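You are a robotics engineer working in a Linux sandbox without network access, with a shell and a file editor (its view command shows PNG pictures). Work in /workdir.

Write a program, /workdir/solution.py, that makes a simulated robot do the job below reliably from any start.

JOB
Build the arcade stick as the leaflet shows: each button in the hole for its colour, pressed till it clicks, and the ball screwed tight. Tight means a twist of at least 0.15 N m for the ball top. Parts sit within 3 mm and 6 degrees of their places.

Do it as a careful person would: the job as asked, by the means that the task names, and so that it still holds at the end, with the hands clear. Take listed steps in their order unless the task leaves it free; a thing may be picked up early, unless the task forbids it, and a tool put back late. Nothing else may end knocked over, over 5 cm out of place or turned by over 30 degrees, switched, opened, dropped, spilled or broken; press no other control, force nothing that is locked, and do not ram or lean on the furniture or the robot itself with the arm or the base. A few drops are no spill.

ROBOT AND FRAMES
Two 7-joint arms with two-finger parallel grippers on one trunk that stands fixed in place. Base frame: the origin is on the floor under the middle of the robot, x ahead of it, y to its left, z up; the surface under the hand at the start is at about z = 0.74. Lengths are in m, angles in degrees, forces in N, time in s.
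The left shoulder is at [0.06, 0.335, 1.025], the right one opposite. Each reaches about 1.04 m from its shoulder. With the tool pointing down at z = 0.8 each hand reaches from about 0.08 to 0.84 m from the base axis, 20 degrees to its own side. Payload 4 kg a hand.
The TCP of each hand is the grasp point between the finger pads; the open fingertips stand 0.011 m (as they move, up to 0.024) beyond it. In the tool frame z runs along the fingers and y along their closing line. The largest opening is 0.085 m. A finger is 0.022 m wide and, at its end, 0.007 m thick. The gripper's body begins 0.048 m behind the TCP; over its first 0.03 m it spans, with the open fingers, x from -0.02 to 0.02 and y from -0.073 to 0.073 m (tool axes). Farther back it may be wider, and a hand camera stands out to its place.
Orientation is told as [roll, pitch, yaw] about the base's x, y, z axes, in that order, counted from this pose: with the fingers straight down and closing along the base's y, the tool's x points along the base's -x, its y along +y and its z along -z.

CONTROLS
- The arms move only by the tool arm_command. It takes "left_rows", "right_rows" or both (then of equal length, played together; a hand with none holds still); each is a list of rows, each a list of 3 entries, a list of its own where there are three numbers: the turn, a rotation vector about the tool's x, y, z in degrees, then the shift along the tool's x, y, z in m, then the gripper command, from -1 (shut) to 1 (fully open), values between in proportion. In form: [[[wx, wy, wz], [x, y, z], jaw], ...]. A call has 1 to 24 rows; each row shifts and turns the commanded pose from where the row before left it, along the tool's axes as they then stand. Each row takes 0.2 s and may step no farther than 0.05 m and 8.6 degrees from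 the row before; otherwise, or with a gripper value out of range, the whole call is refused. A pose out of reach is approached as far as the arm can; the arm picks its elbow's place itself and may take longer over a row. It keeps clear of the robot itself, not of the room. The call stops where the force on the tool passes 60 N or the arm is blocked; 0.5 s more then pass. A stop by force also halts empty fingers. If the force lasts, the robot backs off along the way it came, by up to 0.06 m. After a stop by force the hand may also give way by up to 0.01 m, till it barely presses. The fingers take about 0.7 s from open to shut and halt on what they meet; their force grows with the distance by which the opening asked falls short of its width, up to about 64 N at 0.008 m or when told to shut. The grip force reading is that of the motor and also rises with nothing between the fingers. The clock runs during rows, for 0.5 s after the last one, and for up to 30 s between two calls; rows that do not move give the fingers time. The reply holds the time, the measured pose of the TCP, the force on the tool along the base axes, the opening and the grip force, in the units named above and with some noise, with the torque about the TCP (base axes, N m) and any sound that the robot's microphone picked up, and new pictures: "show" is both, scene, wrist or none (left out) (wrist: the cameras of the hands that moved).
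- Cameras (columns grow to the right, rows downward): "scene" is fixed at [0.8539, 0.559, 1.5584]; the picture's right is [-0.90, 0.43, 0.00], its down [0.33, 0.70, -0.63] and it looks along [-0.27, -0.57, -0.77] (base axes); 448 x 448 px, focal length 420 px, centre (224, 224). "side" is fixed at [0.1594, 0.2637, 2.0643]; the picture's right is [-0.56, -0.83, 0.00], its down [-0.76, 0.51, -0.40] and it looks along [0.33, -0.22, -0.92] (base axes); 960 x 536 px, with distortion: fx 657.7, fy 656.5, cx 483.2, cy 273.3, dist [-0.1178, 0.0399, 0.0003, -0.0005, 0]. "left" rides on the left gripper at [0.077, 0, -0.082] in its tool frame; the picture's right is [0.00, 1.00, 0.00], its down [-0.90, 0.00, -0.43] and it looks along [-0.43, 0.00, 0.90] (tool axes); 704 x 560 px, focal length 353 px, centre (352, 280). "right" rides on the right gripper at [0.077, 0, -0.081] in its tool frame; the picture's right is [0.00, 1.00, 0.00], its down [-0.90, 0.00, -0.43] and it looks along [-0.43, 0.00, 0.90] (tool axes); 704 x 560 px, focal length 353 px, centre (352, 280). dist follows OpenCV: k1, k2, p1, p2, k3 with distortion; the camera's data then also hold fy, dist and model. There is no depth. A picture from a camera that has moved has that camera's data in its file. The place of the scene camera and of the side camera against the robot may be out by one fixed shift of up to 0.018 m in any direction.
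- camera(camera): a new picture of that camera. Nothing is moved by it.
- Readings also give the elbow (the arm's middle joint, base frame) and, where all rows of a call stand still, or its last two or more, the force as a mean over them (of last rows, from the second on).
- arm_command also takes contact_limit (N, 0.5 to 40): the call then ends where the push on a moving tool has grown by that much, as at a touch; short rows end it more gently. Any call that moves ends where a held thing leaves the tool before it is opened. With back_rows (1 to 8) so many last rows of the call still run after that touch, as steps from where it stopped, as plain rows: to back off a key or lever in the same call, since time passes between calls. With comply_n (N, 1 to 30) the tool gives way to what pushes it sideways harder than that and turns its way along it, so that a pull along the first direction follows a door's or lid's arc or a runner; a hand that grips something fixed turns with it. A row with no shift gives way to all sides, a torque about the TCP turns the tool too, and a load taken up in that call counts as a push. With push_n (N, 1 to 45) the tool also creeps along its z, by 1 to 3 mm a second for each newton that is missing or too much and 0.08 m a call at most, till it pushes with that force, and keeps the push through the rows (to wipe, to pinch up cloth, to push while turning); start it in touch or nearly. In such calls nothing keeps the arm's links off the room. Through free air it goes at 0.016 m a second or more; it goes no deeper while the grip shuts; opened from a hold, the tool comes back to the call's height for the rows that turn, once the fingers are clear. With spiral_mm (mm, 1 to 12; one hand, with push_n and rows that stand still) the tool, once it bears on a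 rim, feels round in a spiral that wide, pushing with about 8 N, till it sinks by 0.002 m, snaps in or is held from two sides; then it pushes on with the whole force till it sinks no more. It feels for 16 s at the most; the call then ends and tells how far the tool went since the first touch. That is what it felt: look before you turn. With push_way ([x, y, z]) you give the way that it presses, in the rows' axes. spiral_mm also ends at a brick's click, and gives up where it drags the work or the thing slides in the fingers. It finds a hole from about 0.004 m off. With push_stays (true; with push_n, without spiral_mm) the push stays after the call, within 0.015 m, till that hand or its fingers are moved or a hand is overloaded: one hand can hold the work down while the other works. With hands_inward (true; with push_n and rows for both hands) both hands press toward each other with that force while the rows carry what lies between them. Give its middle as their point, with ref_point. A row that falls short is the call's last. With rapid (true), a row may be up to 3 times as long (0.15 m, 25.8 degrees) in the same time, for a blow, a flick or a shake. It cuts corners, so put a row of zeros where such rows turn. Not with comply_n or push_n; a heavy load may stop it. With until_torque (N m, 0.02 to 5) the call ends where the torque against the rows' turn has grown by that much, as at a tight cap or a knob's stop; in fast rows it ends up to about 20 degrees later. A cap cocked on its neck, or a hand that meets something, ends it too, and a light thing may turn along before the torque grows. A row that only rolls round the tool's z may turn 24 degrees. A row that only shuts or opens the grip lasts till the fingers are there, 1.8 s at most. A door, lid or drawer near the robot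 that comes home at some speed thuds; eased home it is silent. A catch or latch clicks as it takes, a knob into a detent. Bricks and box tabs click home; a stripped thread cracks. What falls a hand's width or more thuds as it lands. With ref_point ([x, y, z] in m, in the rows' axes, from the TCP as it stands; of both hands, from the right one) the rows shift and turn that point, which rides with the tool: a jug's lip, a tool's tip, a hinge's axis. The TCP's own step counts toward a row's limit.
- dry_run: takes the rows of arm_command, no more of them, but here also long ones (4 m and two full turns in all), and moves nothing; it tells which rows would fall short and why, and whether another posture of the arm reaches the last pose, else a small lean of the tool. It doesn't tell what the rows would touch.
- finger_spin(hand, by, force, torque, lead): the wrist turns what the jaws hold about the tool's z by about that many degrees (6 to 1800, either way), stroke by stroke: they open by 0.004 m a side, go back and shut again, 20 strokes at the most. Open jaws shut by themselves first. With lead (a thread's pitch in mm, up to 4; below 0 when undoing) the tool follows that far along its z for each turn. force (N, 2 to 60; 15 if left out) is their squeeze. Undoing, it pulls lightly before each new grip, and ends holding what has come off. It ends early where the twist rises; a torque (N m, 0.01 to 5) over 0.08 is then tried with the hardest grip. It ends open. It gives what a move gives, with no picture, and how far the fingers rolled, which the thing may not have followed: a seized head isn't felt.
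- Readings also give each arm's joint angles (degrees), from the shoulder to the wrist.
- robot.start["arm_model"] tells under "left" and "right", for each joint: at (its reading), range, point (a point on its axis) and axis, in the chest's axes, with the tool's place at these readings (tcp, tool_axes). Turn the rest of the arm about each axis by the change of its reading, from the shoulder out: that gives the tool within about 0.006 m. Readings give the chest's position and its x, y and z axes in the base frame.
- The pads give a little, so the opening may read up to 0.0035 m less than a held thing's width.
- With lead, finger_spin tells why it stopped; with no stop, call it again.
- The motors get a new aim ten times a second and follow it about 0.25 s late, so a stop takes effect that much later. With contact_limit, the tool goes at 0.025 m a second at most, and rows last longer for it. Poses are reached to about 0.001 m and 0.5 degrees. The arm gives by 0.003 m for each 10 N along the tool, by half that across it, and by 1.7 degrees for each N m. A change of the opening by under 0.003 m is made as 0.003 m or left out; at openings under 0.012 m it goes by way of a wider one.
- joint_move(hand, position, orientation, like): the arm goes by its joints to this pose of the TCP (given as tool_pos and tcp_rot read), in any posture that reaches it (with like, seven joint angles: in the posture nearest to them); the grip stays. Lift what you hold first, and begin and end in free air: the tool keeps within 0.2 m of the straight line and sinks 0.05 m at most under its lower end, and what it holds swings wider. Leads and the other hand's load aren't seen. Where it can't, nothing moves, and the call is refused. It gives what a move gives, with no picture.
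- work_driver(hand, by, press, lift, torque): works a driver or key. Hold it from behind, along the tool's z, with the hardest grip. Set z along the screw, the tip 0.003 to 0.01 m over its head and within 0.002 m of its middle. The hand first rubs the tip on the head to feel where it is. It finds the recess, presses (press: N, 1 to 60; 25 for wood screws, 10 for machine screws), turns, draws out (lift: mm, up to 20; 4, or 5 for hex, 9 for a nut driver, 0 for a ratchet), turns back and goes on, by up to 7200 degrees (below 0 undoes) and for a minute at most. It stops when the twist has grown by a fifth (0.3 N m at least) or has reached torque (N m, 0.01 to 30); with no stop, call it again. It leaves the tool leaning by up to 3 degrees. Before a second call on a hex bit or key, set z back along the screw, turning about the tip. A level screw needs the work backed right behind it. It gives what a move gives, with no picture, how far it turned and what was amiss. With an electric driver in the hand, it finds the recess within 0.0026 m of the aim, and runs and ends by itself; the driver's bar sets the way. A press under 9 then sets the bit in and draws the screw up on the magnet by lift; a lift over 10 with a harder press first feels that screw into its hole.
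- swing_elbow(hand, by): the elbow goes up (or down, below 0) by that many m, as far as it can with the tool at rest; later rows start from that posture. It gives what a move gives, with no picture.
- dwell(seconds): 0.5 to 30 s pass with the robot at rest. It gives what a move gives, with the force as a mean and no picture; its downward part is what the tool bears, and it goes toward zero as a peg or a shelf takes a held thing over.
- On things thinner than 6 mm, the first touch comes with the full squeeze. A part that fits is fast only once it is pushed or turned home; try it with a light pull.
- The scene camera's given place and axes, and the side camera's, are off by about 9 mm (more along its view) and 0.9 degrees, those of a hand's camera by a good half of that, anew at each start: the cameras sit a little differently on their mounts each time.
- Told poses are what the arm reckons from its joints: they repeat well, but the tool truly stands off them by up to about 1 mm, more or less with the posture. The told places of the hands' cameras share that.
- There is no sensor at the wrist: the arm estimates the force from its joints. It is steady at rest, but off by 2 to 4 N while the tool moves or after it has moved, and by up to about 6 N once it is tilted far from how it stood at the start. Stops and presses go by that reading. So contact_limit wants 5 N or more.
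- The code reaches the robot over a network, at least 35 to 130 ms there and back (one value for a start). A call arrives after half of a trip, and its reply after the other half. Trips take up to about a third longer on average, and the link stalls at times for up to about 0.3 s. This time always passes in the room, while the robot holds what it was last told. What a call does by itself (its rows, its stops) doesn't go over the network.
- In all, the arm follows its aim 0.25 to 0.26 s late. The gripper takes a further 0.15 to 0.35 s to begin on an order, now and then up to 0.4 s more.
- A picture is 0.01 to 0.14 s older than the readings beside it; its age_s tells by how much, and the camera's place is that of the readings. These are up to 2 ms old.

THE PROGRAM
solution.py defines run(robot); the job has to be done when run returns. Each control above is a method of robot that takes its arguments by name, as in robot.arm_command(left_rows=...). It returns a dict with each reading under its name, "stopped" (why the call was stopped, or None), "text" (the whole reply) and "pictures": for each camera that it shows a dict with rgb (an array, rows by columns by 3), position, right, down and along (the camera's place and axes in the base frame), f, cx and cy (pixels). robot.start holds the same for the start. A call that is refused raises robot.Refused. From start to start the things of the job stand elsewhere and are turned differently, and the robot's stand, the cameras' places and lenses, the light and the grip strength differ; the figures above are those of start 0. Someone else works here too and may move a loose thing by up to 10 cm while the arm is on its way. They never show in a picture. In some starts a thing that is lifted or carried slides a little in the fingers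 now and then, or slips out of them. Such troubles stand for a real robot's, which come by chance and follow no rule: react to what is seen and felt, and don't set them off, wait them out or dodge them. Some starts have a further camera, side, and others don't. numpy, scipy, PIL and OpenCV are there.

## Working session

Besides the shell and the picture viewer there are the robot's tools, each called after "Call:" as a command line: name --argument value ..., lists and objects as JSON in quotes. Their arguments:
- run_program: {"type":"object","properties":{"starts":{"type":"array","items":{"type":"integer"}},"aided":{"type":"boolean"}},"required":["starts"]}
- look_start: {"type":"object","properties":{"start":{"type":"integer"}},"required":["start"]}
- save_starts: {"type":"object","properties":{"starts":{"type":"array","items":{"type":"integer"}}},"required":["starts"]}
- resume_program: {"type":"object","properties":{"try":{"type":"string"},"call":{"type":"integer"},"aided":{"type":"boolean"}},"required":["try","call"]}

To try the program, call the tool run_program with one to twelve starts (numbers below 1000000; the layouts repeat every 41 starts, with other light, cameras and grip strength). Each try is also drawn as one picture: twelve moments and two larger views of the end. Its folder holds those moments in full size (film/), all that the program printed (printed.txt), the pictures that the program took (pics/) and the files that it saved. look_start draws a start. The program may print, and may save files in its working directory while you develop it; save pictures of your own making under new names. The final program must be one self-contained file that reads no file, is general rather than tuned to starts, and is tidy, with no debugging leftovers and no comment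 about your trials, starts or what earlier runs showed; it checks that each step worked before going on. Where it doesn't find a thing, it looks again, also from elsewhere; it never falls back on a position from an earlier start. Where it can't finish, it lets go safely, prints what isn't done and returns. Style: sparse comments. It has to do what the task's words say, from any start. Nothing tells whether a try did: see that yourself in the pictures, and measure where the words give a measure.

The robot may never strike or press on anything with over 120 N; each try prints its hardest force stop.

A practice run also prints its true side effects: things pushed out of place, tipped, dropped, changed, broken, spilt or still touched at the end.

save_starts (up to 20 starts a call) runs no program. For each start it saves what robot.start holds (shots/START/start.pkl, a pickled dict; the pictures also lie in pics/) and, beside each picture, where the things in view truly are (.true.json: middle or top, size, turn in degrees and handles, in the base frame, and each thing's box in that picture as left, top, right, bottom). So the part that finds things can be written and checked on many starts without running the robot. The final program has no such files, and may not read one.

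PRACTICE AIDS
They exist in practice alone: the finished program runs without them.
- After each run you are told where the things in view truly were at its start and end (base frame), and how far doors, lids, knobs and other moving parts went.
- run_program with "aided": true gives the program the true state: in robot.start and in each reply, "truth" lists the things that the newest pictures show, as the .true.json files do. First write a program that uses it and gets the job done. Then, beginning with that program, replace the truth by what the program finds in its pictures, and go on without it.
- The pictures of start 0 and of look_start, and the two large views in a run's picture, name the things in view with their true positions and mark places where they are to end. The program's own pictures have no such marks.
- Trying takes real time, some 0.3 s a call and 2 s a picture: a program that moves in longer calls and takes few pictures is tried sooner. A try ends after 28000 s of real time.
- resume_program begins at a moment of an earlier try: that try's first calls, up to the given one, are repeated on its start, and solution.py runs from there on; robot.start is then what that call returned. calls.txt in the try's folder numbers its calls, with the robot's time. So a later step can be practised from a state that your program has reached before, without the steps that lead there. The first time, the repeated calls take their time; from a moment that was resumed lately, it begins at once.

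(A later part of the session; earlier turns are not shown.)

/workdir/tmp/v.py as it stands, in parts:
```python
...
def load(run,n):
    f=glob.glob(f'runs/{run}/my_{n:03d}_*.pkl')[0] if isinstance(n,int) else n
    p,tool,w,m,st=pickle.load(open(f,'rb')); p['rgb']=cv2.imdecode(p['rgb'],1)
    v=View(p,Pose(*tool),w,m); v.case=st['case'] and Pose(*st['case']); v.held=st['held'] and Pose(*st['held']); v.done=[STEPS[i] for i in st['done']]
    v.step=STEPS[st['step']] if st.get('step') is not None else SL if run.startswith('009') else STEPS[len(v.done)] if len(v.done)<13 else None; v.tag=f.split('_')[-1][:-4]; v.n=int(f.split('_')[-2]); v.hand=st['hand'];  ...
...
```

```bash
cd /workdir && cat src/c_arm.py
```

```text
class Arm:
    """One arm with its gripper and camera. Poses are those of the fingers as the camera sees them."""

    def __init__(self, robot, name):
        self.robot, self.name = robot, name
        self.side = 1 if name == 'left' else -1
        self.shoulder = np.array([0.06, 0.335 * self.side, 1.025])
        self.mount, self.offset = np.zeros(6), Pose(np.zeros(3), np.eye(3))
        self.reply, self.sounds = robot.start, []
        self.opening = OPEN
        self.aim = self.pose

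    def reading(self, what):
        return self.reply[f'{self.name}_{what}']

    @property
    def pose(self):
        R = Rotation.from_euler('xyz', self.reading('tcp_rot'), degrees=True).as_matrix() @ DOWNWARD
        return Pose(np.array(self.reading('tool_pos')), R).then(self.offset)

    @property
    def width(self):
        return self.reading('width')

    @property
    def force(self):
        return np.array(self.reading('wrist_force'))

    def call(self, control, **arguments):
        try:
            self.reply = control(**arguments)
        except self.robot.Refused as refusal:
            self.aim = self.pose
            raise Trouble(f'a call was refused: {refusal}')
        self.sounds += re.findall(r'heard:([^\n]*)', self.reply['text'])
        dev_reply(self)  #DEV

    def heard(self, sound):
        return any(sound in text for text in self.sounds)

    def bearing(self, point):
        return heading(point - self.shoulder)

    def yaws(self, point):
        """Yaws that keep the last joint within its range; the first has the camera on the robot's side."""
        return self.bearing(point) + self.side * np.arange(20, 171, 5)

    def stretch(self, pose):
        return norm(pose.at((0, 0, -WRIST)) - self.shoulder)

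    def reaches(self, pose):
        """The wrist is within reach and off the wall, the hand off the parked one, and it hardly leans inward."""
        return (0.3 < self.stretch(pose) < REACH
                and self.side * pose.at((0, 0, -WRIST))[1] < max(0.38, self.side * pose.p[1] + 0.01)
                and norm((pose.at((0.05, 0, 0)) - PARKS[-self.side])[:2]) > 0.18
                and pose.R[:, 2] @ attitude(self.bearing(pose.p))[:, 0] > -0.35)

    def rows_to(self, pose, step):
        """Rows count in tenths of a millimetre and hundredths of a degree; each makes up for the one before."""
        start, end = (each.then(self.offset.inverse()) for each in (self.aim, pose))
        spin = start.toward(end)[3:]
        n = max(1, math.ceil(norm(end.p - start.p) / step), math.ceil(math.degrees(norm(spin)) / 8.3))
        at, rows = start, []
        for share in np.arange(1, n + 1) / n:
            gap = at.toward(Pose(start.p + share * (end.p - start.p), start.R @ turn(share * spin)))
            shift, degrees = gap[:3].round(4), np.degrees(gap[3:]).round(2)
            at = at.nudged(np.concatenate([shift, np.radians(degrees)]))
            rows.append([degrees.tolist(), shift.tolist(), 2 * self.opening / OPEN - 1])
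        self.aim = at.then(self.offset)
        return rows

    def turns_to(self, R):
        spin = Rotation.from_matrix(self.aim.R.T @ R).as_rotvec()
        n = max(1, math.ceil(math.degrees(norm(spin)) / 8))
        return [self.aim.R @ turn(spin * k / n) for k in range(1, n + 1)]

    def attempt(self, *poses, step=0.04, **options):
        """Goes through the poses; tells whether nothing stopped the arm."""
        rows = [row for pose in poses for row in self.rows_to(pose, step)]
        for k in range(0, len(rows), 24):
            self.call(self.robot.arm_command, **{f'{self.name}_rows': rows[k:k + 24]}, **options)
            if self.reply['stopped']:
                self.aim = self.pose
                return False
        return True

    def lower(self, pose, step, limit, back=UP):
        """Goes straight down to the pose; tells whether it got there without a touch."""
        free = self.attempt(pose, step=step, contact_limit=limit)
        if not free:
            self.aim = pose.shifted(back * (self.pose.p[2] - pose.p[2]))
        return free

    def feel_down(self, force, spiral):
        """Pushes down and feels round for the way in."""
        rest = self.force
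        self.attempt(self.aim, self.aim, push_n=force, spiral_mm=spiral, push_way=(-UP @ self.aim.R).tolist())
        if norm((self.force - rest)[:2]) > 6:
            self.attempt(*[self.aim] * 6, comply_n=3)
        self.aim = self.pose

    def move(self, *poses, step=0.04):
        """Goes through free air."""
        for way in (poses, poses[-1:]):
            if not self.attempt(*way, step=step):
                raise Trouble(f'the {self.name} arm was stopped: {self.reply["stopped"]}')
            if norm(self.pose.p - self.aim.p) < 0.006:
                return
            self.aim = self.pose
        raise Trouble(f'the {self.name} arm fell short')

    def rise(self, height, back=UP):
        """Straight up till the TCP is this high, and drawn in where that is out of reach."""
        if self.aim.p[2] < height - 0.002:
            way = [self.aim.shifted(back * min(0.03, height - self.aim.p[2]))]
            top = self.aim.shifted(back * (height - self.aim.p[2]))
            while self.stretch(top) > REACH:
                top = top.shifted(0.003 * unit((self.shoulder - top.p) * (1, 1, 0)))
            self.move(*way, top, step=0.025)

    def tuck_elbow(self):
        """Keeps the elbow over the line from shoulder to wrist, away from the walls."""
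        outward = self.side * unit(np.cross(UP, self.pose.at((0, 0, -WRIST)) - self.shoulder))
        if (self.reading('elbow') - self.shoulder) @ outward > 0.07:
            self.call(self.robot.swing_elbow, hand=self.name, by=0.15)

    def unwind(self):
        """Goes by the joints to the usual posture, if a joint has wound the other way round."""
        joints = self.reading('joint angles')
        if abs(joints[2]) > 90 or abs(joints[4]) > 110 or joints[6] < -60:
            self.rise(CARRY_Z + 0.09)
            self.call(self.robot.joint_move, hand=self.name, position=[0.48, 0.3 * self.side, 1.0],
                      orientation=[0, 0, 25 * self.side], like=POSTURE)
            self.aim = self.pose

    def travel(self, pose):
        self.rise(min(CARRY_Z, pose.p[2]))
        self.unwind()
        self.tuck_elbow()
        start, end = ((self.side * heading(-each.R[:, 0]) + 90) % 360 for each in (self.aim, pose))
        if abs(end - start) > 150:
            self.move(Pose(np.array([0.5, 0.25 * self.side, 0.95]), attitude(90 * self.side) @ DOWNWARD))
        self.move(pose)

    def trim(self):
        """Takes a share of the gap between aim and reading as an error of the reckoned aim."""
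        self.aim = self.aim.nudged(0.3 * self.aim.toward(self.pose))

    def grip(self, opening):
        self.opening = min(max(opening, 0.0), OPEN)
        self.attempt(self.aim)

    def close_on(self, width, squeeze, tries):
        """Squeezes a thing of this width; one that lies askew turns and narrows. Gives the width to expect."""
        for _ in range(tries - 1):
            self.grip(width - squeeze)
            if self.width > width - 0.003:
                return width
            width = self.width
        self.grip(width - squeeze)
        return width

    def look(self, tag=''):
        self.attempt(self.aim, self.aim)
        self.trim()
        reply = self.robot.camera(camera=self.name)
        dev_look(self, reply['pictures'][self.name], tag, reply.get('truth'))  #DEV
        return View(reply['pictures'][self.name], self.pose, self.width, self.mount)

    def vantage(self, point, height, twist, aside=0.01):
        """A pose from which the camera sees the point, leaning only as far as the reach needs."""
        bearing = self.bearing(point)
        for tilt in range(0, 50, 5):
            R = attitude(bearing, tilt) @ attitude(self.side * twist) @ DOWNWARD
            pose = Pose(point - R @ (-aside, 0, max(height, (CARRY_Z + 0.015 - point[2]) / -R[2, 2])), R)
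            if self.stretch(pose) < REACH:
                break
        return pose

    def park(self):
        self.travel(Pose(np.array(PARKS[self.side]), attitude(40 * self.side) @ DOWNWARD))


def gripper_points(width):
    """Points on what may touch first: pads, backings, linkages, the body and the camera."""
    finger = [grid(np.linspace(*xs, 5), np.linspace(*ys, 3), zs[1] - np.array([0, 0.007, 0.015]))
              for xs, ys, zs in finger_boxes(width)[:2]]
    tip = tip_reach(width)
    finger += [grid((-0.014, 0, 0.014), [width / 2 + 0.022], [tip - 0.036]),
               grid((-0.02, 0, 0.02), (0.045, 0.07), [tip - 0.06]),
               grid((-0.04, 0.04), (0.01, 0.04), (-0.08, -0.12)),
               grid((0.06, 0.08, 0.1), (0.008, 0.03, 0.05), [-0.07])]
    finger = np.vstack(finger)
    return np.vstack([finger, finger * (1, -1, 1)])


def gaps(points, parts, case):
    """Sideways and upward distance of each point from the case and from each cylinder of the parts."""
    sideways = [(abs(case.local(points)[:, :2]) - CASE_HALF).max(1)]
    upward = [points[:, 2] - case.p[2]]
    for kind, pose in parts:
        apart = np.linalg.norm(points[:, :2] - pose.p[:2], axis=1)
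        for radius, _, top in kind.stack[:, :3]:
            sideways.append(apart - radius)
            upward.append(points[:, 2] - pose.p[2] - top)
    return np.array(sideways), np.array(upward)


def gripping(point, yaw, tilt, width, bite):
    """The tool's pose that has the point between its pads, toward their lower corner."""
    R = attitude(yaw, tilt) @ DOWNWARD
    return Pose(point - R @ (0.01 * math.sin(math.radians(tilt)), 0, tip_reach(width) - bite), R)


def pivot(start, end, height):
    """The point at this height about which the tool has turned."""
    shift, R = end.then(start.inverse())
    return np.append(np.linalg.solve(np.eye(2) - R[:2, :2], shift[:2] + R[:2, 2] * height), height)


def at_carry_height(pose):
    return pose.shifted(UP * (CARRY_Z - pose.p[2]))
```

```bash
cd /workdir && cat src/a_core.py && cat tmp/calls.py && grep -n "elbow" runs/027_start66/my_calls.txt | head -3 | cut -c1-900; ls runs/027_start66
```

```text
"""Builds the arcade stick: buttons as the leaflet shows, then sleeve, dust washer and ball."""
import copy
import math
import re
from collections import namedtuple
from functools import cached_property
from itertools import chain

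import cv2
import numpy as np
from scipy.ndimage import gaussian_filter1d, map_coordinates
from scipy.spatial.transform import Rotation

UP = np.array([0.0, 0.0, 1.0])
DOWNWARD = np.diag([-1.0, 1.0, -1.0])
TABLE_Z = 0.74
TRAY_Z = TABLE_Z + 0.004
PANEL_Z = TABLE_Z + 0.055
CARRY_Z = PANEL_Z + 0.088
OPEN = 0.085
SPARE = 0.008
SQUEEZE = 0.006
WRIST = 0.3095
REACH = 0.722
PARKS = {1: (0.42, 0.46, 1.0), -1: (0.42, -0.36, 1.0)}
POSTURE = [-20, 15, -15, 100, 5, 68, 145]

# The panel in its own frame. Holes: far row, near row, MENU, START.
HOLES = np.array([(-4, 4, 0), (29, 18, 0), (65, 18, 0), (101, 12, 0), (-8, -35, 0), (25, -21, 0),
                  (61, -21, 0), (97, -27, 0), (-118, 74, 0), (-78, 74, 0)]) / 1000
HOLE_RADII = [0.015] * 8 + [0.012] * 2
SHAFT = np.array([-0.088, -0.012, 0.0])
SHAFT_HEIGHT = 0.036
CASE_HALF = np.array([0.15, 0.105])
BAND = np.array([(-142.3, -58.25, 0), (-23.07, -77.53, 0), (34, -65.83, 0), (142.3, -77.6, 0)]) / 1000
PLATE = np.array([(-142.3, -55, 0), (-142.3, 97.4, 0), (142.3, 97.4, 0), (142.3, -74, 0)]) / 1000


class Kind:
    """A round part, in mm from its foot: a stack of cylinders (radius, bottom, top, rounding below
    and above), lines on it (radius, height, kind of edge), the height at which it is gripped and
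    how far the fingertips reach past that. Its own frame starts at the grip. Its foot ends at the
    seat's height over the panel and may be let go once it is under the caught height. Leans are
    the angles at which it can rest on a flat top."""

    def __init__(self, name, stack, lines=(), grip=0, bite=0, seat=0, caught=0, leans=(0,)):
        self.name, self.leans = name, leans
        self.foot, self.bite, self.seat, self.caught = np.array([grip, bite, seat, caught]) / 1000
        self.stack = (np.array(stack) - (0, grip, grip, 0, 0)) / 1000
        self.lines = [(radius / 1000, (height - grip) / 1000, edge) for radius, height, edge in lines]
        self.width, self.top = 2 * self.stack[:, 0].max(), self.stack[-1, 2]

    @cached_property
    def rims(self):
        return np.vstack([radius * ring(16) + z * UP for radius, *ends in self.stack[:, :3] for z in ends])

    def depth(self, R):
        """How far its lowest point lies under the grip point when it is turned so."""
        return self.foot if self is BALL else -(self.rims @ R[2]).min()


STEP, DARK_LINE, ORANGE_LINE, ANY_EDGE = range(4)
BUTTON = dict(grip=19.5, bite=5, seat=-17.4, caught=-2.5, leans=(0, 83, 131, 180))
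BIG = Kind('button', ((14.6, 0, 17.4, 2.5, 0), (16.35, 17.4, 21.5, 0, 1.5), (12.25, 21.5, 26.3, 0, 1.4)),
           [(12.6, 21.4, DARK_LINE), (13.1, 0, ANY_EDGE)], **BUTTON)
SMALL = Kind('small button', ((11.65, 0, 17.4, 2.5, 0), (13.4, 17.4, 21.5, 0, 1.5), (9.25, 21.5, 26.3, 0, 1.4)),
             [(9.6, 21.4, DARK_LINE), (10.1, 0, ANY_EDGE)], **BUTTON)
SLEEVE = Kind('sleeve', ((6.2, 0, 27.2, 0, 0.5),), [(5.4, 27.2, ANY_EDGE)], grip=19, bite=7, caught=20, leans=(0, 90))
WASHER = Kind('dust washer', ((18.85, 0, 2.2, 0, 0),), [(6.8, 1, ANY_EDGE)], grip=1, bite=4, caught=20)
BALL = Kind('ball top', ((17.15, -1.65, 32.65, 17.15, 17.15),), grip=15.5, bite=6, seat=27, caught=33.5)
POST = Kind('shaft', ((4.5, 0, 1000 * SHAFT_HEIGHT, 0, 0),))
BUTTONS = (BIG, SMALL)

HUES = {'red': (-15, 12), 'orange': (14, 33), 'yellow': (35, 75), 'green': (95, 175), 'blue': (195, 245)}


class Trouble(Exception):
    """A step did not work this time."""


def unit(v):
    return v / np.linalg.norm(v, axis=-1, keepdims=True)


def norm(v):
    return float(np.linalg.norm(v))


def ring(n):
    a = np.arange(n) * 2 * math.pi / n
    return np.column_stack([np.cos(a), np.sin(a), np.zeros(n)])


def grid(*axes):
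    return np.stack(np.meshgrid(*axes, indexing='ij'), -1).reshape(-1, len(axes))


def turn(vector):
    return Rotation.from_rotvec(vector).as_matrix()


def attitude(yaw, tilt=0.0):
    """Turned by yaw, with the lower end leaning that way by tilt (degrees)."""
    return Rotation.from_euler('yz', [-tilt, yaw], degrees=True).as_matrix()


def heading(v):
    return math.degrees(math.atan2(v[1], v[0]))


def lean(axis):
    return math.degrees(math.acos(np.clip(axis[2], -1, 1)))


class Pose(namedtuple('Pose', 'p R')):
    def at(self, X):
        return self.p + np.asarray(X) @ self.R.T

    def local(self, X):
        return (np.asarray(X) - self.p) @ self.R

    def then(self, other):
        return Pose(self.at(other.p), self.R @ other.R)

    def inverse(self):
        return Pose(-self.p @ self.R, self.R.T)

    def nudged(self, x):
        return self.then(Pose(x[:3], turn(x[3:6])))

    def toward(self, other):
        """The nudge that leads to the other pose."""
        return np.concatenate([self.local(other.p), Rotation.from_matrix(self.R.T @ other.R).as_rotvec()])

    def shifted(self, v):
        return Pose(self.p + v, self.R)


def upright(pose):
    return pose.R[2, 2] > 0.98


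def solve(residuals, x, sigma, scale):
    """Robust least squares over pixel residuals, with a prior of x around zero."""
    for _ in range(4):
        r = residuals(x)
        J = np.column_stack([residuals(x + e) - r for e in np.eye(len(x)) * 1e-6]) / 1e-6
        weighted = J.T / (1 + (r / scale) ** 2)
        x = x - np.linalg.solve(weighted @ J + np.diag(sigma ** -2), weighted @ r + x * sigma ** -2)
    return x


def spread(millimetres, degrees):
    return np.concatenate([np.array(millimetres) / 1000, np.radians(degrees)])


def tip_reach(width):
    """How far the fingertips stand beyond the TCP at this opening."""
    s = width / 0.1142 - 0.099
    return 0.011 + 0.0571 * (math.sqrt(1 - s * s) - 0.764)


def finger_boxes(width):
    """Pad, backing and linkage of the finger at +y, as ranges along the tool's axes."""
    y, z = width / 2, tip_reach(width)
    return (((-0.011, 0.011), (y, y + 0.0075), (z - 0.038, z)),
            ((-0.008, 0.008), (y + 0.007, y + 0.0155), (z - 0.04, z - 0.006)),
            ((-0.014, 0.02), (y, 0.075), (-0.05, z - 0.036)))


import sys,re
run,a,b=sys.argv[1],int(sys.argv[2]),int(sys.argv[3])
for l in open(f'runs/{run}/my_calls.txt'):
    n=int(l.split()[0])
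    if a<=n<=b:
        m=re.match(r'(\d+) (\S+) (\w) (\[.*?\]) (\[.*?\]) e (\[.*?\]) F (\[.*?\]) (\[.*?\]) w (\S+) (\S+) (\[.*?\]) (\[.*?\]) (.*)',l)
        g=m.groups(); print(g[0],g[1],g[2],g[3],g[4],'e',g[5],'F',g[6],'w',g[8],g[9],g[10] if len(sys.argv)>4 else '',g[12][:150] if g[12]!='[]' else '')
calls.txt
film
film.png
my_001_case.pkl
my_002_calib.pkl
my_003_calib.pkl
my_004_calib.pkl
my_005_calib.pkl
my_006_overview.pkl
my_007_overview.pkl
my_008_overview.pkl
my_009_overview.pkl
my_010_overview.pkl
my_011_survey.pkl
my_012_pre.pkl
my_013_pre.pkl
my_014_low.pkl
my_015_low.pkl
my_016_in.pkl
my_017_placed.pkl
my_018_survey.pkl
my_019_pre.pkl
my_020_pre.pkl
my_021_survey.pkl
my_022_pre.pkl
my_023_pre.pkl
my_024_low.pkl
my_025_low.pkl
my_026_in.pkl
my_027_placed.pkl
my_028_calib.pkl
my_029_calib.pkl
my_030_calib.pkl
my_031_calib.pkl
my_032_overview.pkl
my_033_overview.pkl
my_034_overview.pkl
my_035_overview.pkl
my_036_overview.pkl
my_037_overview.pkl
my_038_survey.pkl
my_039_pre.pkl
my_040_pre.pkl
my_041_low.pkl
my_042_low.pkl
my_043_in.pkl
my_044_placed.pkl
my_045_survey.pkl
my_046_pre.pkl
my_047_pre.pkl
my_048_low.pkl
my_049_low.pkl
my_050_in.pkl
my_051_placed.pkl
my_052_survey.pkl
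my_053_pre.pkl
my_054_pre.pkl
my_055_low.pkl
my_056_low.pkl
my_057_in.pkl
my_058_placed.pkl
my_059_survey.pkl
my_060_pre.pkl
my_061_pre.pkl
my_062_low.pkl
my_063_low.pkl
my_064_in.pkl
my_065_placed.pkl
my_066_survey.pkl
my_067_pre.pkl
my_068_pre.pkl
my_069_low.pkl
my_070_low.pkl
my_071_in.pkl
my_072_placed.pkl
my_073_survey.pkl
my_074_pre.pkl
my_075_pre.pkl
my_076_low.pkl
my_077_low.pkl
my_078_in.pkl
my_079_placed.pkl
my_080_survey.pkl
my_081_pre.pkl
my_082_pre.pkl
my_083_low.pkl
my_084_low.pkl
my_085_in.pkl
my_086_placed.pkl
my_087_survey.pkl
my_088_pre.pkl
my_089_pre.pkl
my_090_low.pkl
my_091_low.pkl
my_092_in.pkl
my_093_placed.pkl
my_094_survey.pkl
my_095_survey.pkl
my_096_pre.pkl
my_097_pre.pkl
my_098_low.pkl
my_099_low.pkl
my_100_in.pkl
my_101_placed.pkl
my_102_survey.pkl
my_103_pre.pkl
my_104_pre.pkl
my_105_low.pkl
my_106_low.pkl
my_107_in.pkl
my_108_placed.pkl
my_109_survey.pkl
my_110_pre.pkl
my_111_pre.pkl
my_112_low.pkl
my_113_low.pkl
my_114_in.pkl
my_115_placed.pkl
my_116_placed.pkl
my_117_placed.pkl
my_118_placed.pkl
my_119_placed.pkl
my_120_placed.pkl
my_121_placed.pkl
my_122_placed.pkl
my_calls.txt
my_log.txt
pics
printed.txt
solution.py
```

```bash
cd /workdir && cat src/dev.py | head -120 && grep -n "^140 " runs/027_start66/my_calls.txt | cut -c1-900 && ls shots | head -50 | tr '\n' ' '
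```

```text
import pickle
DEV = {'calls': 0, 'looks': 0}
np.set_printoptions(precision=2, suppress=True, linewidth=200)
def note(*a):
    with open('my_log.txt', 'a') as f:
        print(*[('%.2f' % x if isinstance(x, float) else np.array2string(x, precision=4 if abs(x).max(initial=0) < 1.2 and x.size == 3 and x[2] > 0.7 else 2, floatmode='fixed') if isinstance(x, np.ndarray) else x) for x in a], file=f)
def dev_reply(arm):
    DEV['calls'] += 1
    r = arm.reply
    with open('my_calls.txt', 'a') as f:
        extra = [l[:400] for l in r['text'].split('\n') if not l.startswith(('clock', 'left_', 'right_', 'chest', 'truth', 'left joints', 'right joints'))]
        print(DEV['calls'], r['clock'], arm.name[0], arm.reading('tool_pos'), arm.reading('tcp_rot'), 'e', (arm.pose.p - arm.aim.p) * 1000, 'F', arm.reading('wrist_force'), arm.reading('wrist_torque'), 'w', arm.width, arm.reading('gripper_force'), arm.reading('joint angles'), arm.reading('elbow'), extra, file=f)
def dev_look(arm, picture, tag, truth=None):
    DEV['calls'] += 1; DEV['looks'] += 1
    job = DEV.get('job')
    p = dict(picture); p['rgb'] = cv2.imencode('.png', np.ascontiguousarray(picture['rgb']))[1]
    state = dict(case=job.case and tuple(job.case), held=job.held and tuple(job.held), done=[DEV['steps'].index(s) for s in job.done], step=DEV.get('step') and DEV['steps'].index(DEV['step']), hand=arm.name, call=DEV['calls'], offset=arm.offset.p.tolist(), truth=truth)
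    pickle.dump((p, tuple(arm.pose), arm.width, arm.mount, state), open('my_%03d_%s.pkl' % (DEV['looks'], tag), 'wb'))
    note(' look', DEV['looks'], tag)


def dev_resume(job):
    DEV['job'], DEV['steps'] = job, list(STEPS)
    if RESUME and 'first' in RESUME:
        STEPS[:] = STEPS[RESUME['first']:]
    elif RESUME and 'case' in RESUME:
        job.case = Pose(*map(np.array, RESUME['case']))
        job.done = STEPS[:RESUME['done']]
        job.arm = job.arms[RESUME['hand']]
        for name, (mount, offset) in RESUME['arms'].items():
            arm = job.arms[name]
            arm.mount, arm.offset = np.array(mount), Pose(np.array(offset), np.eye(3))
            arm.aim = arm.pose
            arm.opening = min(OPEN, arm.width)
        if 'steps' in RESUME:
            STEPS[:] = [DEV['steps'][k] for k in RESUME['steps']]
            job.done = []
        job.dropped = RESUME.get('dropped', False)
        if 'lost' in RESUME:
            complete, lost = job.take_up, list(RESUME['lost'])
            def take_up(hand):
                step = STEPS[len(job.done)]
                if DEV.get('began') != len(job.done) and lost:
                    DEV['began'] = len(job.done); job.lost = np.array(lost.pop(0))
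                complete(hand)
            job.take_up = take_up
    if RESUME and 'lottery' in RESUME:
        rng = np.random.default_rng(int(job.arms['left'].pose.p[0] * 1e4) + int(job.arms['right'].pose.p[1] * -1e4) + RESUME['seed'])
        steps, drops = RESUME['lottery'][rng.integers(len(RESUME['lottery']))]
        STEPS[:] = [DEV['steps'][k] for k in steps]
        slips = {k: float(rng.uniform(0.3, 1.0)) for k in drops}
        note('LOTTERY', steps, slips)
        dev_slips(job, slips)
        whole, standing = job.complete, job.standing_parts
        def all_standing(view):
            short = list(STEPS)
            STEPS[:] = job.done + [s for s in DEV['steps'] if s not in job.done]
            try:
                return standing(view)
            finally:
                STEPS[:] = short
        job.standing_parts = all_standing
        def go_on(step):
            if not whole(step):
                note('FAILED', named(step)); STEPS.remove(step)
            return True
        job.complete = go_on
    if RESUME and 'redrop' in RESUME:
        dev_redrops(job, RESUME['redrop'])
    if RESUME and 'repeat' in RESUME:
        dev_repeats(job, RESUME['repeat'])
    if RESUME and 'slip' in RESUME:
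        dev_slips(job, dict(RESUME['slip']))


def dev_spoil(job):
    if DEV.get('spoil') is not None:
        job.held = job.held.nudged(np.array([*DEV['spoil'], 0, 0, 0]) / 1000)
        note('  spoil', np.array(DEV['spoil']))


def dev_repeats(job, counts):
    insert = job.insert
    rng = np.random.default_rng(int(job.arm.pose.p[0] * 1e4))
    feed = job.feed
    def spoilt(step, yaw, way, shift):
        spoil = np.zeros(3) if DEV.get('spoil') is None else DEV['spoil']
        note('  spoil', spoil, 'shift', shift @ attitude(yaw) * 1000)
        return feed(step, yaw, way, shift + attitude(yaw) @ spoil / 1000)
    job.feed = spoilt
    def repeating(step, yaw):
        for k in range(counts.get(DEV['steps'].index(step), 0)):
            DEV['spoil'] = rng.uniform(-1, 1, 3) * (1.0, 0.7, 0.6) * (k > 0)
            held = job.held
            insert(step, yaw)
            job.arm.move(job.arm.aim.shifted(UP * 0.045), step=0.006)
            job.held = held
            note('REPEAT')
        DEV['spoil'] = None
        insert(step, yaw)
    job.insert = repeating


def dev_slips(job, slips):
    """Lets the listed steps' parts fall once, at a share of their way."""
    insert = job.insert
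    def slipping(step, yaw):
        k = DEV['steps'].index(step)
        if k not in slips:
            return insert(step, yaw)
        arm = job.arm
        goal = at_carry_height(job.holding(step, yaw, 0))
        rows = arm.rows_to(arm.aim.nudged(arm.aim.toward(goal) * slips.pop(k)), 0.04)
        opening = arm.opening
        for row in rows[-3:]:
            row[2] = 1.0
        arm.call(arm.robot.arm_command, **{arm.name + '_rows': rows})
        arm.grip(opening)
        note('DROP', named(step), arm.pose.p, arm.sounds)
        raise Trouble('dropped on purpose')
108:140 170.5 r [0.5143, -0.322, 1.0144] [0.3, -0.4, -20.5] e [23.79 23.1  -6.44] F [-2.6, 0.9, -1.4] [-0.16, -0.43, -0.06] w 0.0852 0.1 [-24.8, 26.1, -39.2, 85.0, 16.7, 74.4, 143.6] [0.222, -0.412, 1.4042] ['the right upper arm leant on something, up to 29 N', 'stops so far: 1', 'stopped in row 6 (right hand): the arm was blocked (upper arm on something outside); the commanded pose is now the measured one']
0 1 10 11 12 13 14 15 16 17 18 19 2 20 21 22 23 24 25 26 27 28 29 3 30 31 32 33 34 35 36 37 38 39 4 5 6 7 8 9 
```

```bash
cd /workdir && cat src/d_plan.py
```

```text
# A grasp holds the part's pose turned to match the tool. Its goal is the yaw at which the part goes
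# into its place, or else the tool's pose that sets a fallen part down in a better way.
Grasp = namedtuple('Grasp', 'cost part tool width tilt')
Plan = namedtuple('Plan', 'cost grasp yaw set_down')
TILTS = range(0, 41, 4)
STEEP_TILTS = range(-56, 33, 4)


def holds(arm, kind, pose, most_askew):
    """Where the fingers can close on a part: a cost for closing askew or on its ends, the yaw, the part's pose,
    the point between the pads and the part's width there."""
    axis, yaws = pose.R[:, 2], arm.yaws(pose.p)
    if abs(axis[2]) > 0.98:
        return [(0, yaw, Pose(pose.p, attitude(yaw, lean(axis))), pose.p, kind.width) for yaw in yaws]
    found = []
    for angle in range(0, 360, 10):
        yaw, period = heading(axis) + angle, 90 if abs(axis[2]) < 0.25 else 180
        askew = min(angle % period, -angle % period)
        if abs((yaw - yaws.mean() + 180) % 360 - 180) <= 90 and askew <= most_askew:
            closing = attitude(yaw)[:, 1]
            for point in (pose.p, pose.p - 0.005 * axis):
                span = (pose.at(kind.rims) - point) @ closing
                cost = 0.1 * askew ** 1.7 + 6 * abs(closing @ axis)
                found.append((cost, yaw, pose, point + closing * (span.min() + span.max()) / 2, np.ptp(span)))
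    return found


def grasps(arm, kind, pose, others, case, most_askew=40):
    """All ways to take a part with the fingers clear of its neighbours, at most touching what it lies on."""
    support = case.p[2] if over(case, pose.p) else min(pose.p[2] - kind.depth(pose.R), TRAY_Z)
    lowest = support - (0.002 if kind is WASHER else 0.0005)
    for askew, yaw, part, point, width in holds(arm, kind, pose, most_askew):
        shut, apart = gripper_points(width), gripper_points(width + SPARE)
        for tilt in TILTS if upright(pose) else STEEP_TILTS:
            tool = gripping(point, yaw, tilt, width, kind.bite)
            lift = max(0, lowest - tool.at(shut)[:, 2].min())
            tool = tool.shifted(UP * lift)
            across, _, along = tool.local(pose.p)
            bite = min(tip_reach(width) - along, 0.012 - abs(across))
            if bite < 0.0005 or not arm.reaches(at_carry_height(tool)):
                continue
            clear = np.maximum(*gaps(tool.at(apart), others, case)).min()
            if clear > lowest - support - 0.0005:
                twist = arm.side * (yaw - arm.bearing(pose.p)) % 360
                cost = 3000 * max(0, 0.004 - clear) + 1500 * max(0, 0.004 - bite) + 0.01 * twist + 0.12 * abs(tilt)
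                if kind is WASHER and lift:
                    # Only the pads' corners reach down to a washer that lies flat.
                    cost += 2 * abs(tilt - 32)
                yield Grasp(cost + askew, part, tool, width, tilt)


def room(kind, tool, fitted, case):
    """How far the tool can go down from this pose, with room to let go."""
    points = tool.at(np.vstack([gripper_points(kind.width + extra) for extra in (0, 0.004)]))
    sideways, upward = gaps(points, [part for part in fitted if kind in BUTTONS or part[0] in BUTTONS], case)
    return upward[sideways < 0.001].min(initial=1.0) - 0.001


def placings(arm, kind, seat, fitted, case):
    """For each tilt of the tool that reaches the seat, the cost and yaw of the best way there."""
    best = {}
    for tilt in TILTS:
        for k, yaw in enumerate(arm.yaws(seat)[:22]):
            tool = gripping(seat, yaw, tilt, kind.width, kind.bite)
            if arm.reaches(at_carry_height(tool)):
                short = -room(kind, tool, fitted, case) if kind in BUTTONS else 0
                option = 80000 * max(0, short - 0.006) ** 2 + 0.05 * k, yaw
                best[tilt] = min(best.get(tilt, option), option)
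    return best


def set_downs(arm, kind, choices, spot, fitted, case, look_ahead=True):
    """Plans that stand a fallen part up on a bare spot, or else lay it there so that the next grasp can."""
    turns = [attitude(yaw, tilt) @ DOWNWARD for yaw in arm.yaws(spot)[::3] for tilt in STEEP_TILTS]
    tools = [Pose(spot + UP * 0.02 - 0.02 * R[:, 2], R) for R in turns]
    turns = np.array([tool.R for tool in tools if arm.reaches(at_carry_height(tool))
                      and np.maximum(*gaps(tool.at(gripper_points(0.05)), fitted, case)).min() > 0.01])
    headings, onward = np.arange(0, 360, 20), np.full(18, 100.0)
    for k, yaw in enumerate(headings if look_ahead else ()):
        R = attitude(yaw, -kind.leans[1])
        second = grasps(arm, kind, Pose(spot + UP * kind.depth(R), R), fitted, case, 0)
        onward[k] = min([100] + [plan.cost for plan in set_downs(arm, kind, second, spot, fitted, case, False)])
    for grasp in choices if len(turns) else ():
        held = grasp.tool.inverse().then(grasp.part)
        x, y, z = (turns @ held.R[:, 2]).T
        leans = np.degrees(np.arctan2(np.hypot(x, y), z))
        part, fingers = ((turns[:, 2] @ (points - held.p).T).min(1)
                         for points in (held.at(kind.rims), gripper_points(grasp.width + 0.004)))
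        laid = 30 + 0.3 * abs(leans - 85) + np.interp(np.degrees(np.arctan2(y, x)), headings, onward, period=360)
        costs = np.select([leans < 500 * kind.width + 5, abs(leans - 85) < 20, leans > 170],
                          [0.8 * leans, laid, 150], np.inf)
        costs += 4000 * np.maximum(0, part - fingers + 0.001) + 16 * (1 + turns[:, 2, 2])
        k = costs.argmin()
        if np.isfinite(costs[k]):
            tool = Pose(spot - UP * min(part[k], fingers[k] - 0.001) - turns[k] @ held.p, turns[k])
            yield Plan(grasp.cost + costs[k], grasp, None, tool)
```

View /workdir/runs/027_start66/film.png

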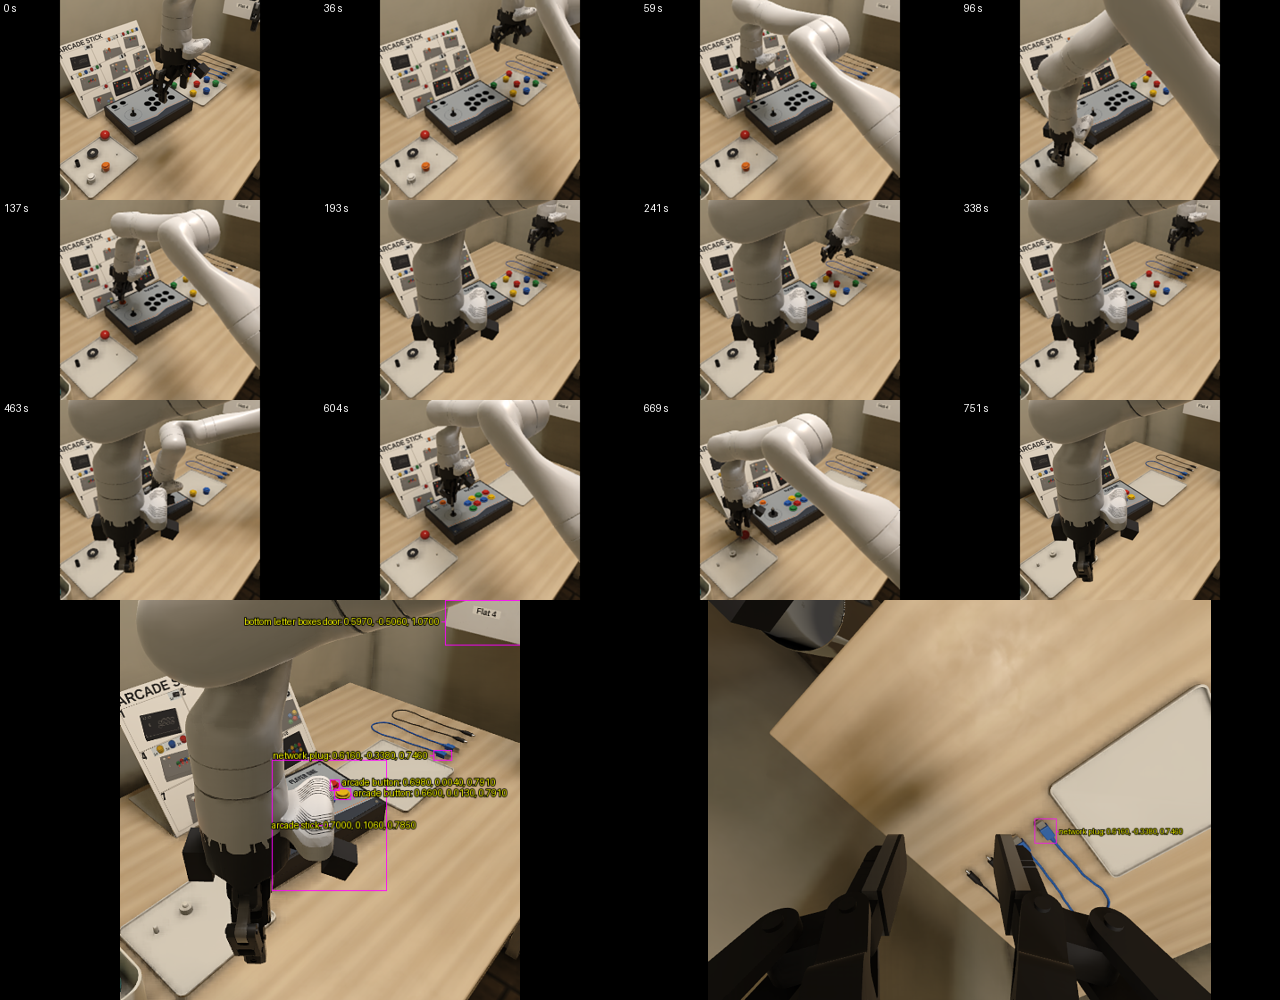

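```bash
cd /workdir && ls runs/027_start66/pics | head; ls shots/25 shots/25/pics; python - <<'E'
import json,glob
for f in glob.glob('shots/25/pics/*.true.json'):
    d=json.load(open(f))
    print(f)
    for t in (d if isinstance(d,list) else d.get('things',d)):
        s=json.dumps(t)
        if 'button' not in s: print('  ',s[:260])
E
grep -l "leant\|blocked" runs/*/my_calls.txt; grep -h -o "the [a-z ]* leant on [^']*" runs/*/my_calls.txt | sort | uniq -c
```

```text
000_left.json
000_left.png
000_right.json
000_right.png
000_scene.json
000_scene.png
000_side.json
000_side.png
006_left.json
006_left.png
shots/25:
pics
start.pkl

shots/25/pics:
000_left.json
000_left.png
000_left.true.json
000_right.json
000_right.png
000_right.true.json
000_scene.json
000_scene.png
000_scene.true.json
000_side.json
000_side.png
000_side.true.json
shots/25/pics/000_side.true.json
   {"name": "arcade stick", "centre": [0.7, 0.106, 0.785], "size": [0.3, 0.21, 0.091], "yaw": -98.0, "tilt": 0, "foot_top_z": [0.74, 0.831], "box": [423, 252, 633, 405]}
   {"name": "shaft sleeve", "centre": [0.695, 0.455, 0.757], "size": [0.013, 0.013, 0.027], "yaw": 90.0, "tilt": 0, "foot_top_z": [0.744, 0.771], "box": [744, 301, 759, 312]}
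   {"name": "dust washer", "centre": [0.695, 0.395, 0.757], "size": [0.038, 0.036, 0.002], "yaw": 90.0, "tilt": 0, "foot_top_z": [0.756, 0.758], "box": [702, 298, 726, 322]}
   {"name": "ball top", "centre": [0.727, 0.316, 0.761], "size": [0.035, 0.035, 0.033], "yaw": -40.0, "tilt": 0, "foot_top_z": [0.744, 0.777], "box": [656, 323, 680, 347]}
   {"name": "bottom letter boxes door", "centre": [0.597, -0.506, 1.07], "handles": [[0.48, -0.476, 1.058]], "moves": "turns", "axis": [0.0, 0.0, -1.0], "pivot": [0.748, -0.5, 1.07], "now": 0.0, "shut_open": [0.0, 105.0], "box": [-15, 111, 51, 384]}
   {"name": "lever parts tray", "centre": [0.655, 0.4, 0.75], "size": [0.2, 0.18, 0.021], "yaw": -90.0, "tilt": 0, "foot_top_z": [0.74, 0.761], "box": [642, 226, 780, 348]}
shots/25/pics/000_scene.true.json
   {"name": "arcade stick", "centre": [0.7, 0.106, 0.785], "size": [0.3, 0.21, 0.091], "yaw": -98.0, "tilt": 0, "foot_top_z": [0.74, 0.831], "box": [116, 173, 258, 309]}
   {"name": "shaft sleeve", "centre": [0.695, 0.455, 0.757], "size": [0.013, 0.013, 0.027], "yaw": 90.0, "tilt": 0, "foot_top_z": [0.744, 0.771], "box": [135, 380, 144, 393]}
   {"name": "dust washer", "centre": [0.695, 0.395, 0.757], "size": [0.038, 0.036, 0.002], "yaw": 90.0, "tilt": 0, "foot_top_z": [0.756, 0.758], "box": [141, 346, 161, 366]}
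   {"name": "ball top", "centre": [0.727, 0.316, 0.761], "size": [0.035, 0.035, 0.033], "yaw": -40.0, "tilt": 0, "foot_top_z": [0.744, 0.777], "box": [140, 306, 158, 324]}
   {"name": "bottom letter boxes door", "centre": [0.597, -0.506, 1.07], "handles": [[0.48, -0.476, 1.058]], "moves": "turns", "axis": [0.0, 0.0, -1.0], "pivot": [0.748, -0.5, 1.07], "now": 0.0, "shut_open": [0.0, 105.0], "box": [234, 0, 312, 17]}
   {"name": "lever parts tray", "centre": [0.655, 0.4, 0.75], "size": [0.2, 0.18, 0.021], "yaw": -90.0, "tilt": 0, "foot_top_z": [0.74, 0.761], "box": [106, 312, 229, 433]}
shots/25/pics/000_right.true.json
   {"name": "arcade stick", "centre": [0.7, 0.106, 0.785], "size": [0.3, 0.21, 0.091], "yaw": -98.0, "tilt": 0, "foot_top_z": [0.74, 0.831], "box": [507, 278, 704, 451]}
   {"name": "shaft sleeve", "centre": [0.695, 0.455, 0.757], "size": [0.013, 0.013, 0.027], "yaw": 90.0, "tilt": 0, "foot_top_z": [0.744, 0.771]}
   {"name": "dust washer", "centre": [0.695, 0.395, 0.757], "size": [0.038, 0.036, 0.002], "yaw": 90.0, "tilt": 0, "foot_top_z": [0.756, 0.758]}
   {"name": "ball top", "centre": [0.727, 0.316, 0.761], "size": [0.035, 0.035, 0.033], "yaw": -40.0, "tilt": 0, "foot_top_z": [0.744, 0.777]}
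   {"name": "bottom letter boxes door", "centre": [0.597, -0.506, 1.07], "handles": [[0.48, -0.476, 1.058]], "moves": "turns", "axis": [0.0, 0.0, -1.0], "pivot": [0.748, -0.5, 1.07], "now": 0.0, "shut_open": [0.0, 105.0]}
   {"name": "lever parts tray", "centre": [0.655, 0.4, 0.75], "size": [0.2, 0.18, 0.021], "yaw": -90.0, "tilt": 0, "foot_top_z": [0.74, 0.761]}
shots/25/pics/000_left.true.json
   {"name": "arcade stick", "centre": [0.7, 0.106, 0.785], "size": [0.3, 0.21, 0.091], "yaw": -98.0, "tilt": 0, "foot_top_z": [0.74, 0.831], "box": [70, 277, 392, 480]}
   {"name": "shaft sleeve", "centre": [0.695, 0.455, 0.757], "size": [0.013, 0.013, 0.027], "yaw": 90.0, "tilt": 0, "foot_top_z": [0.744, 0.771], "box": [534, 365, 557, 389]}
   {"name": "dust washer", "centre": [0.695, 0.395, 0.757], "size": [0.038, 0.036, 0.002], "yaw": 90.0, "tilt": 0, "foot_top_z": [0.756, 0.758]}
   {"name": "ball top", "centre": [0.727, 0.316, 0.761], "size": [0.035, 0.035, 0.033], "yaw": -40.0, "tilt": 0, "foot_top_z": [0.744, 0.777], "box": [409, 384, 439, 415]}
   {"name": "bottom letter boxes door", "centre": [0.597, -0.506, 1.07], "handles": [[0.48, -0.476, 1.058]], "moves": "turns", "axis": [0.0, 0.0, -1.0], "pivot": [0.748, -0.5, 1.07], "now": 0.0, "shut_open": [0.0, 105.0]}
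   {"name": "lever parts tray", "centre": [0.655, 0.4, 0.75], "size": [0.2, 0.18, 0.021], "yaw": -90.0, "tilt": 0, "foot_top_z": [0.74, 0.761], "box": [408, 268, 612, 403]}
runs/008_start7/my_calls.txt
runs/014_start5/my_calls.txt
runs/016_start17/my_calls.txt
runs/022_start5/my_calls.txt
runs/023_start23/my_calls.txt
runs/023_start27/my_calls.txt
runs/023_start30/my_calls.txt
runs/025_start38/my_calls.txt
runs/025_start52/my_calls.txt
runs/025_start53/my_calls.txt
runs/027_start108/my_calls.txt
runs/027_start63/my_calls.txt
runs/027_start66/my_calls.txt
      1 the right upper arm leant on something, up to 29 N
      1 the right upper arm leant on something, up to 42 N
      1 the right upper arm leant on something, up to 53 N
      1 the right upper arm leant on something, up to 54 N
      2 the right upper arm leant on something, up to 6 N
      1 the right upper arm leant on something, up to 74 N
      1 the right wrist leant on something, up to 15 N
```

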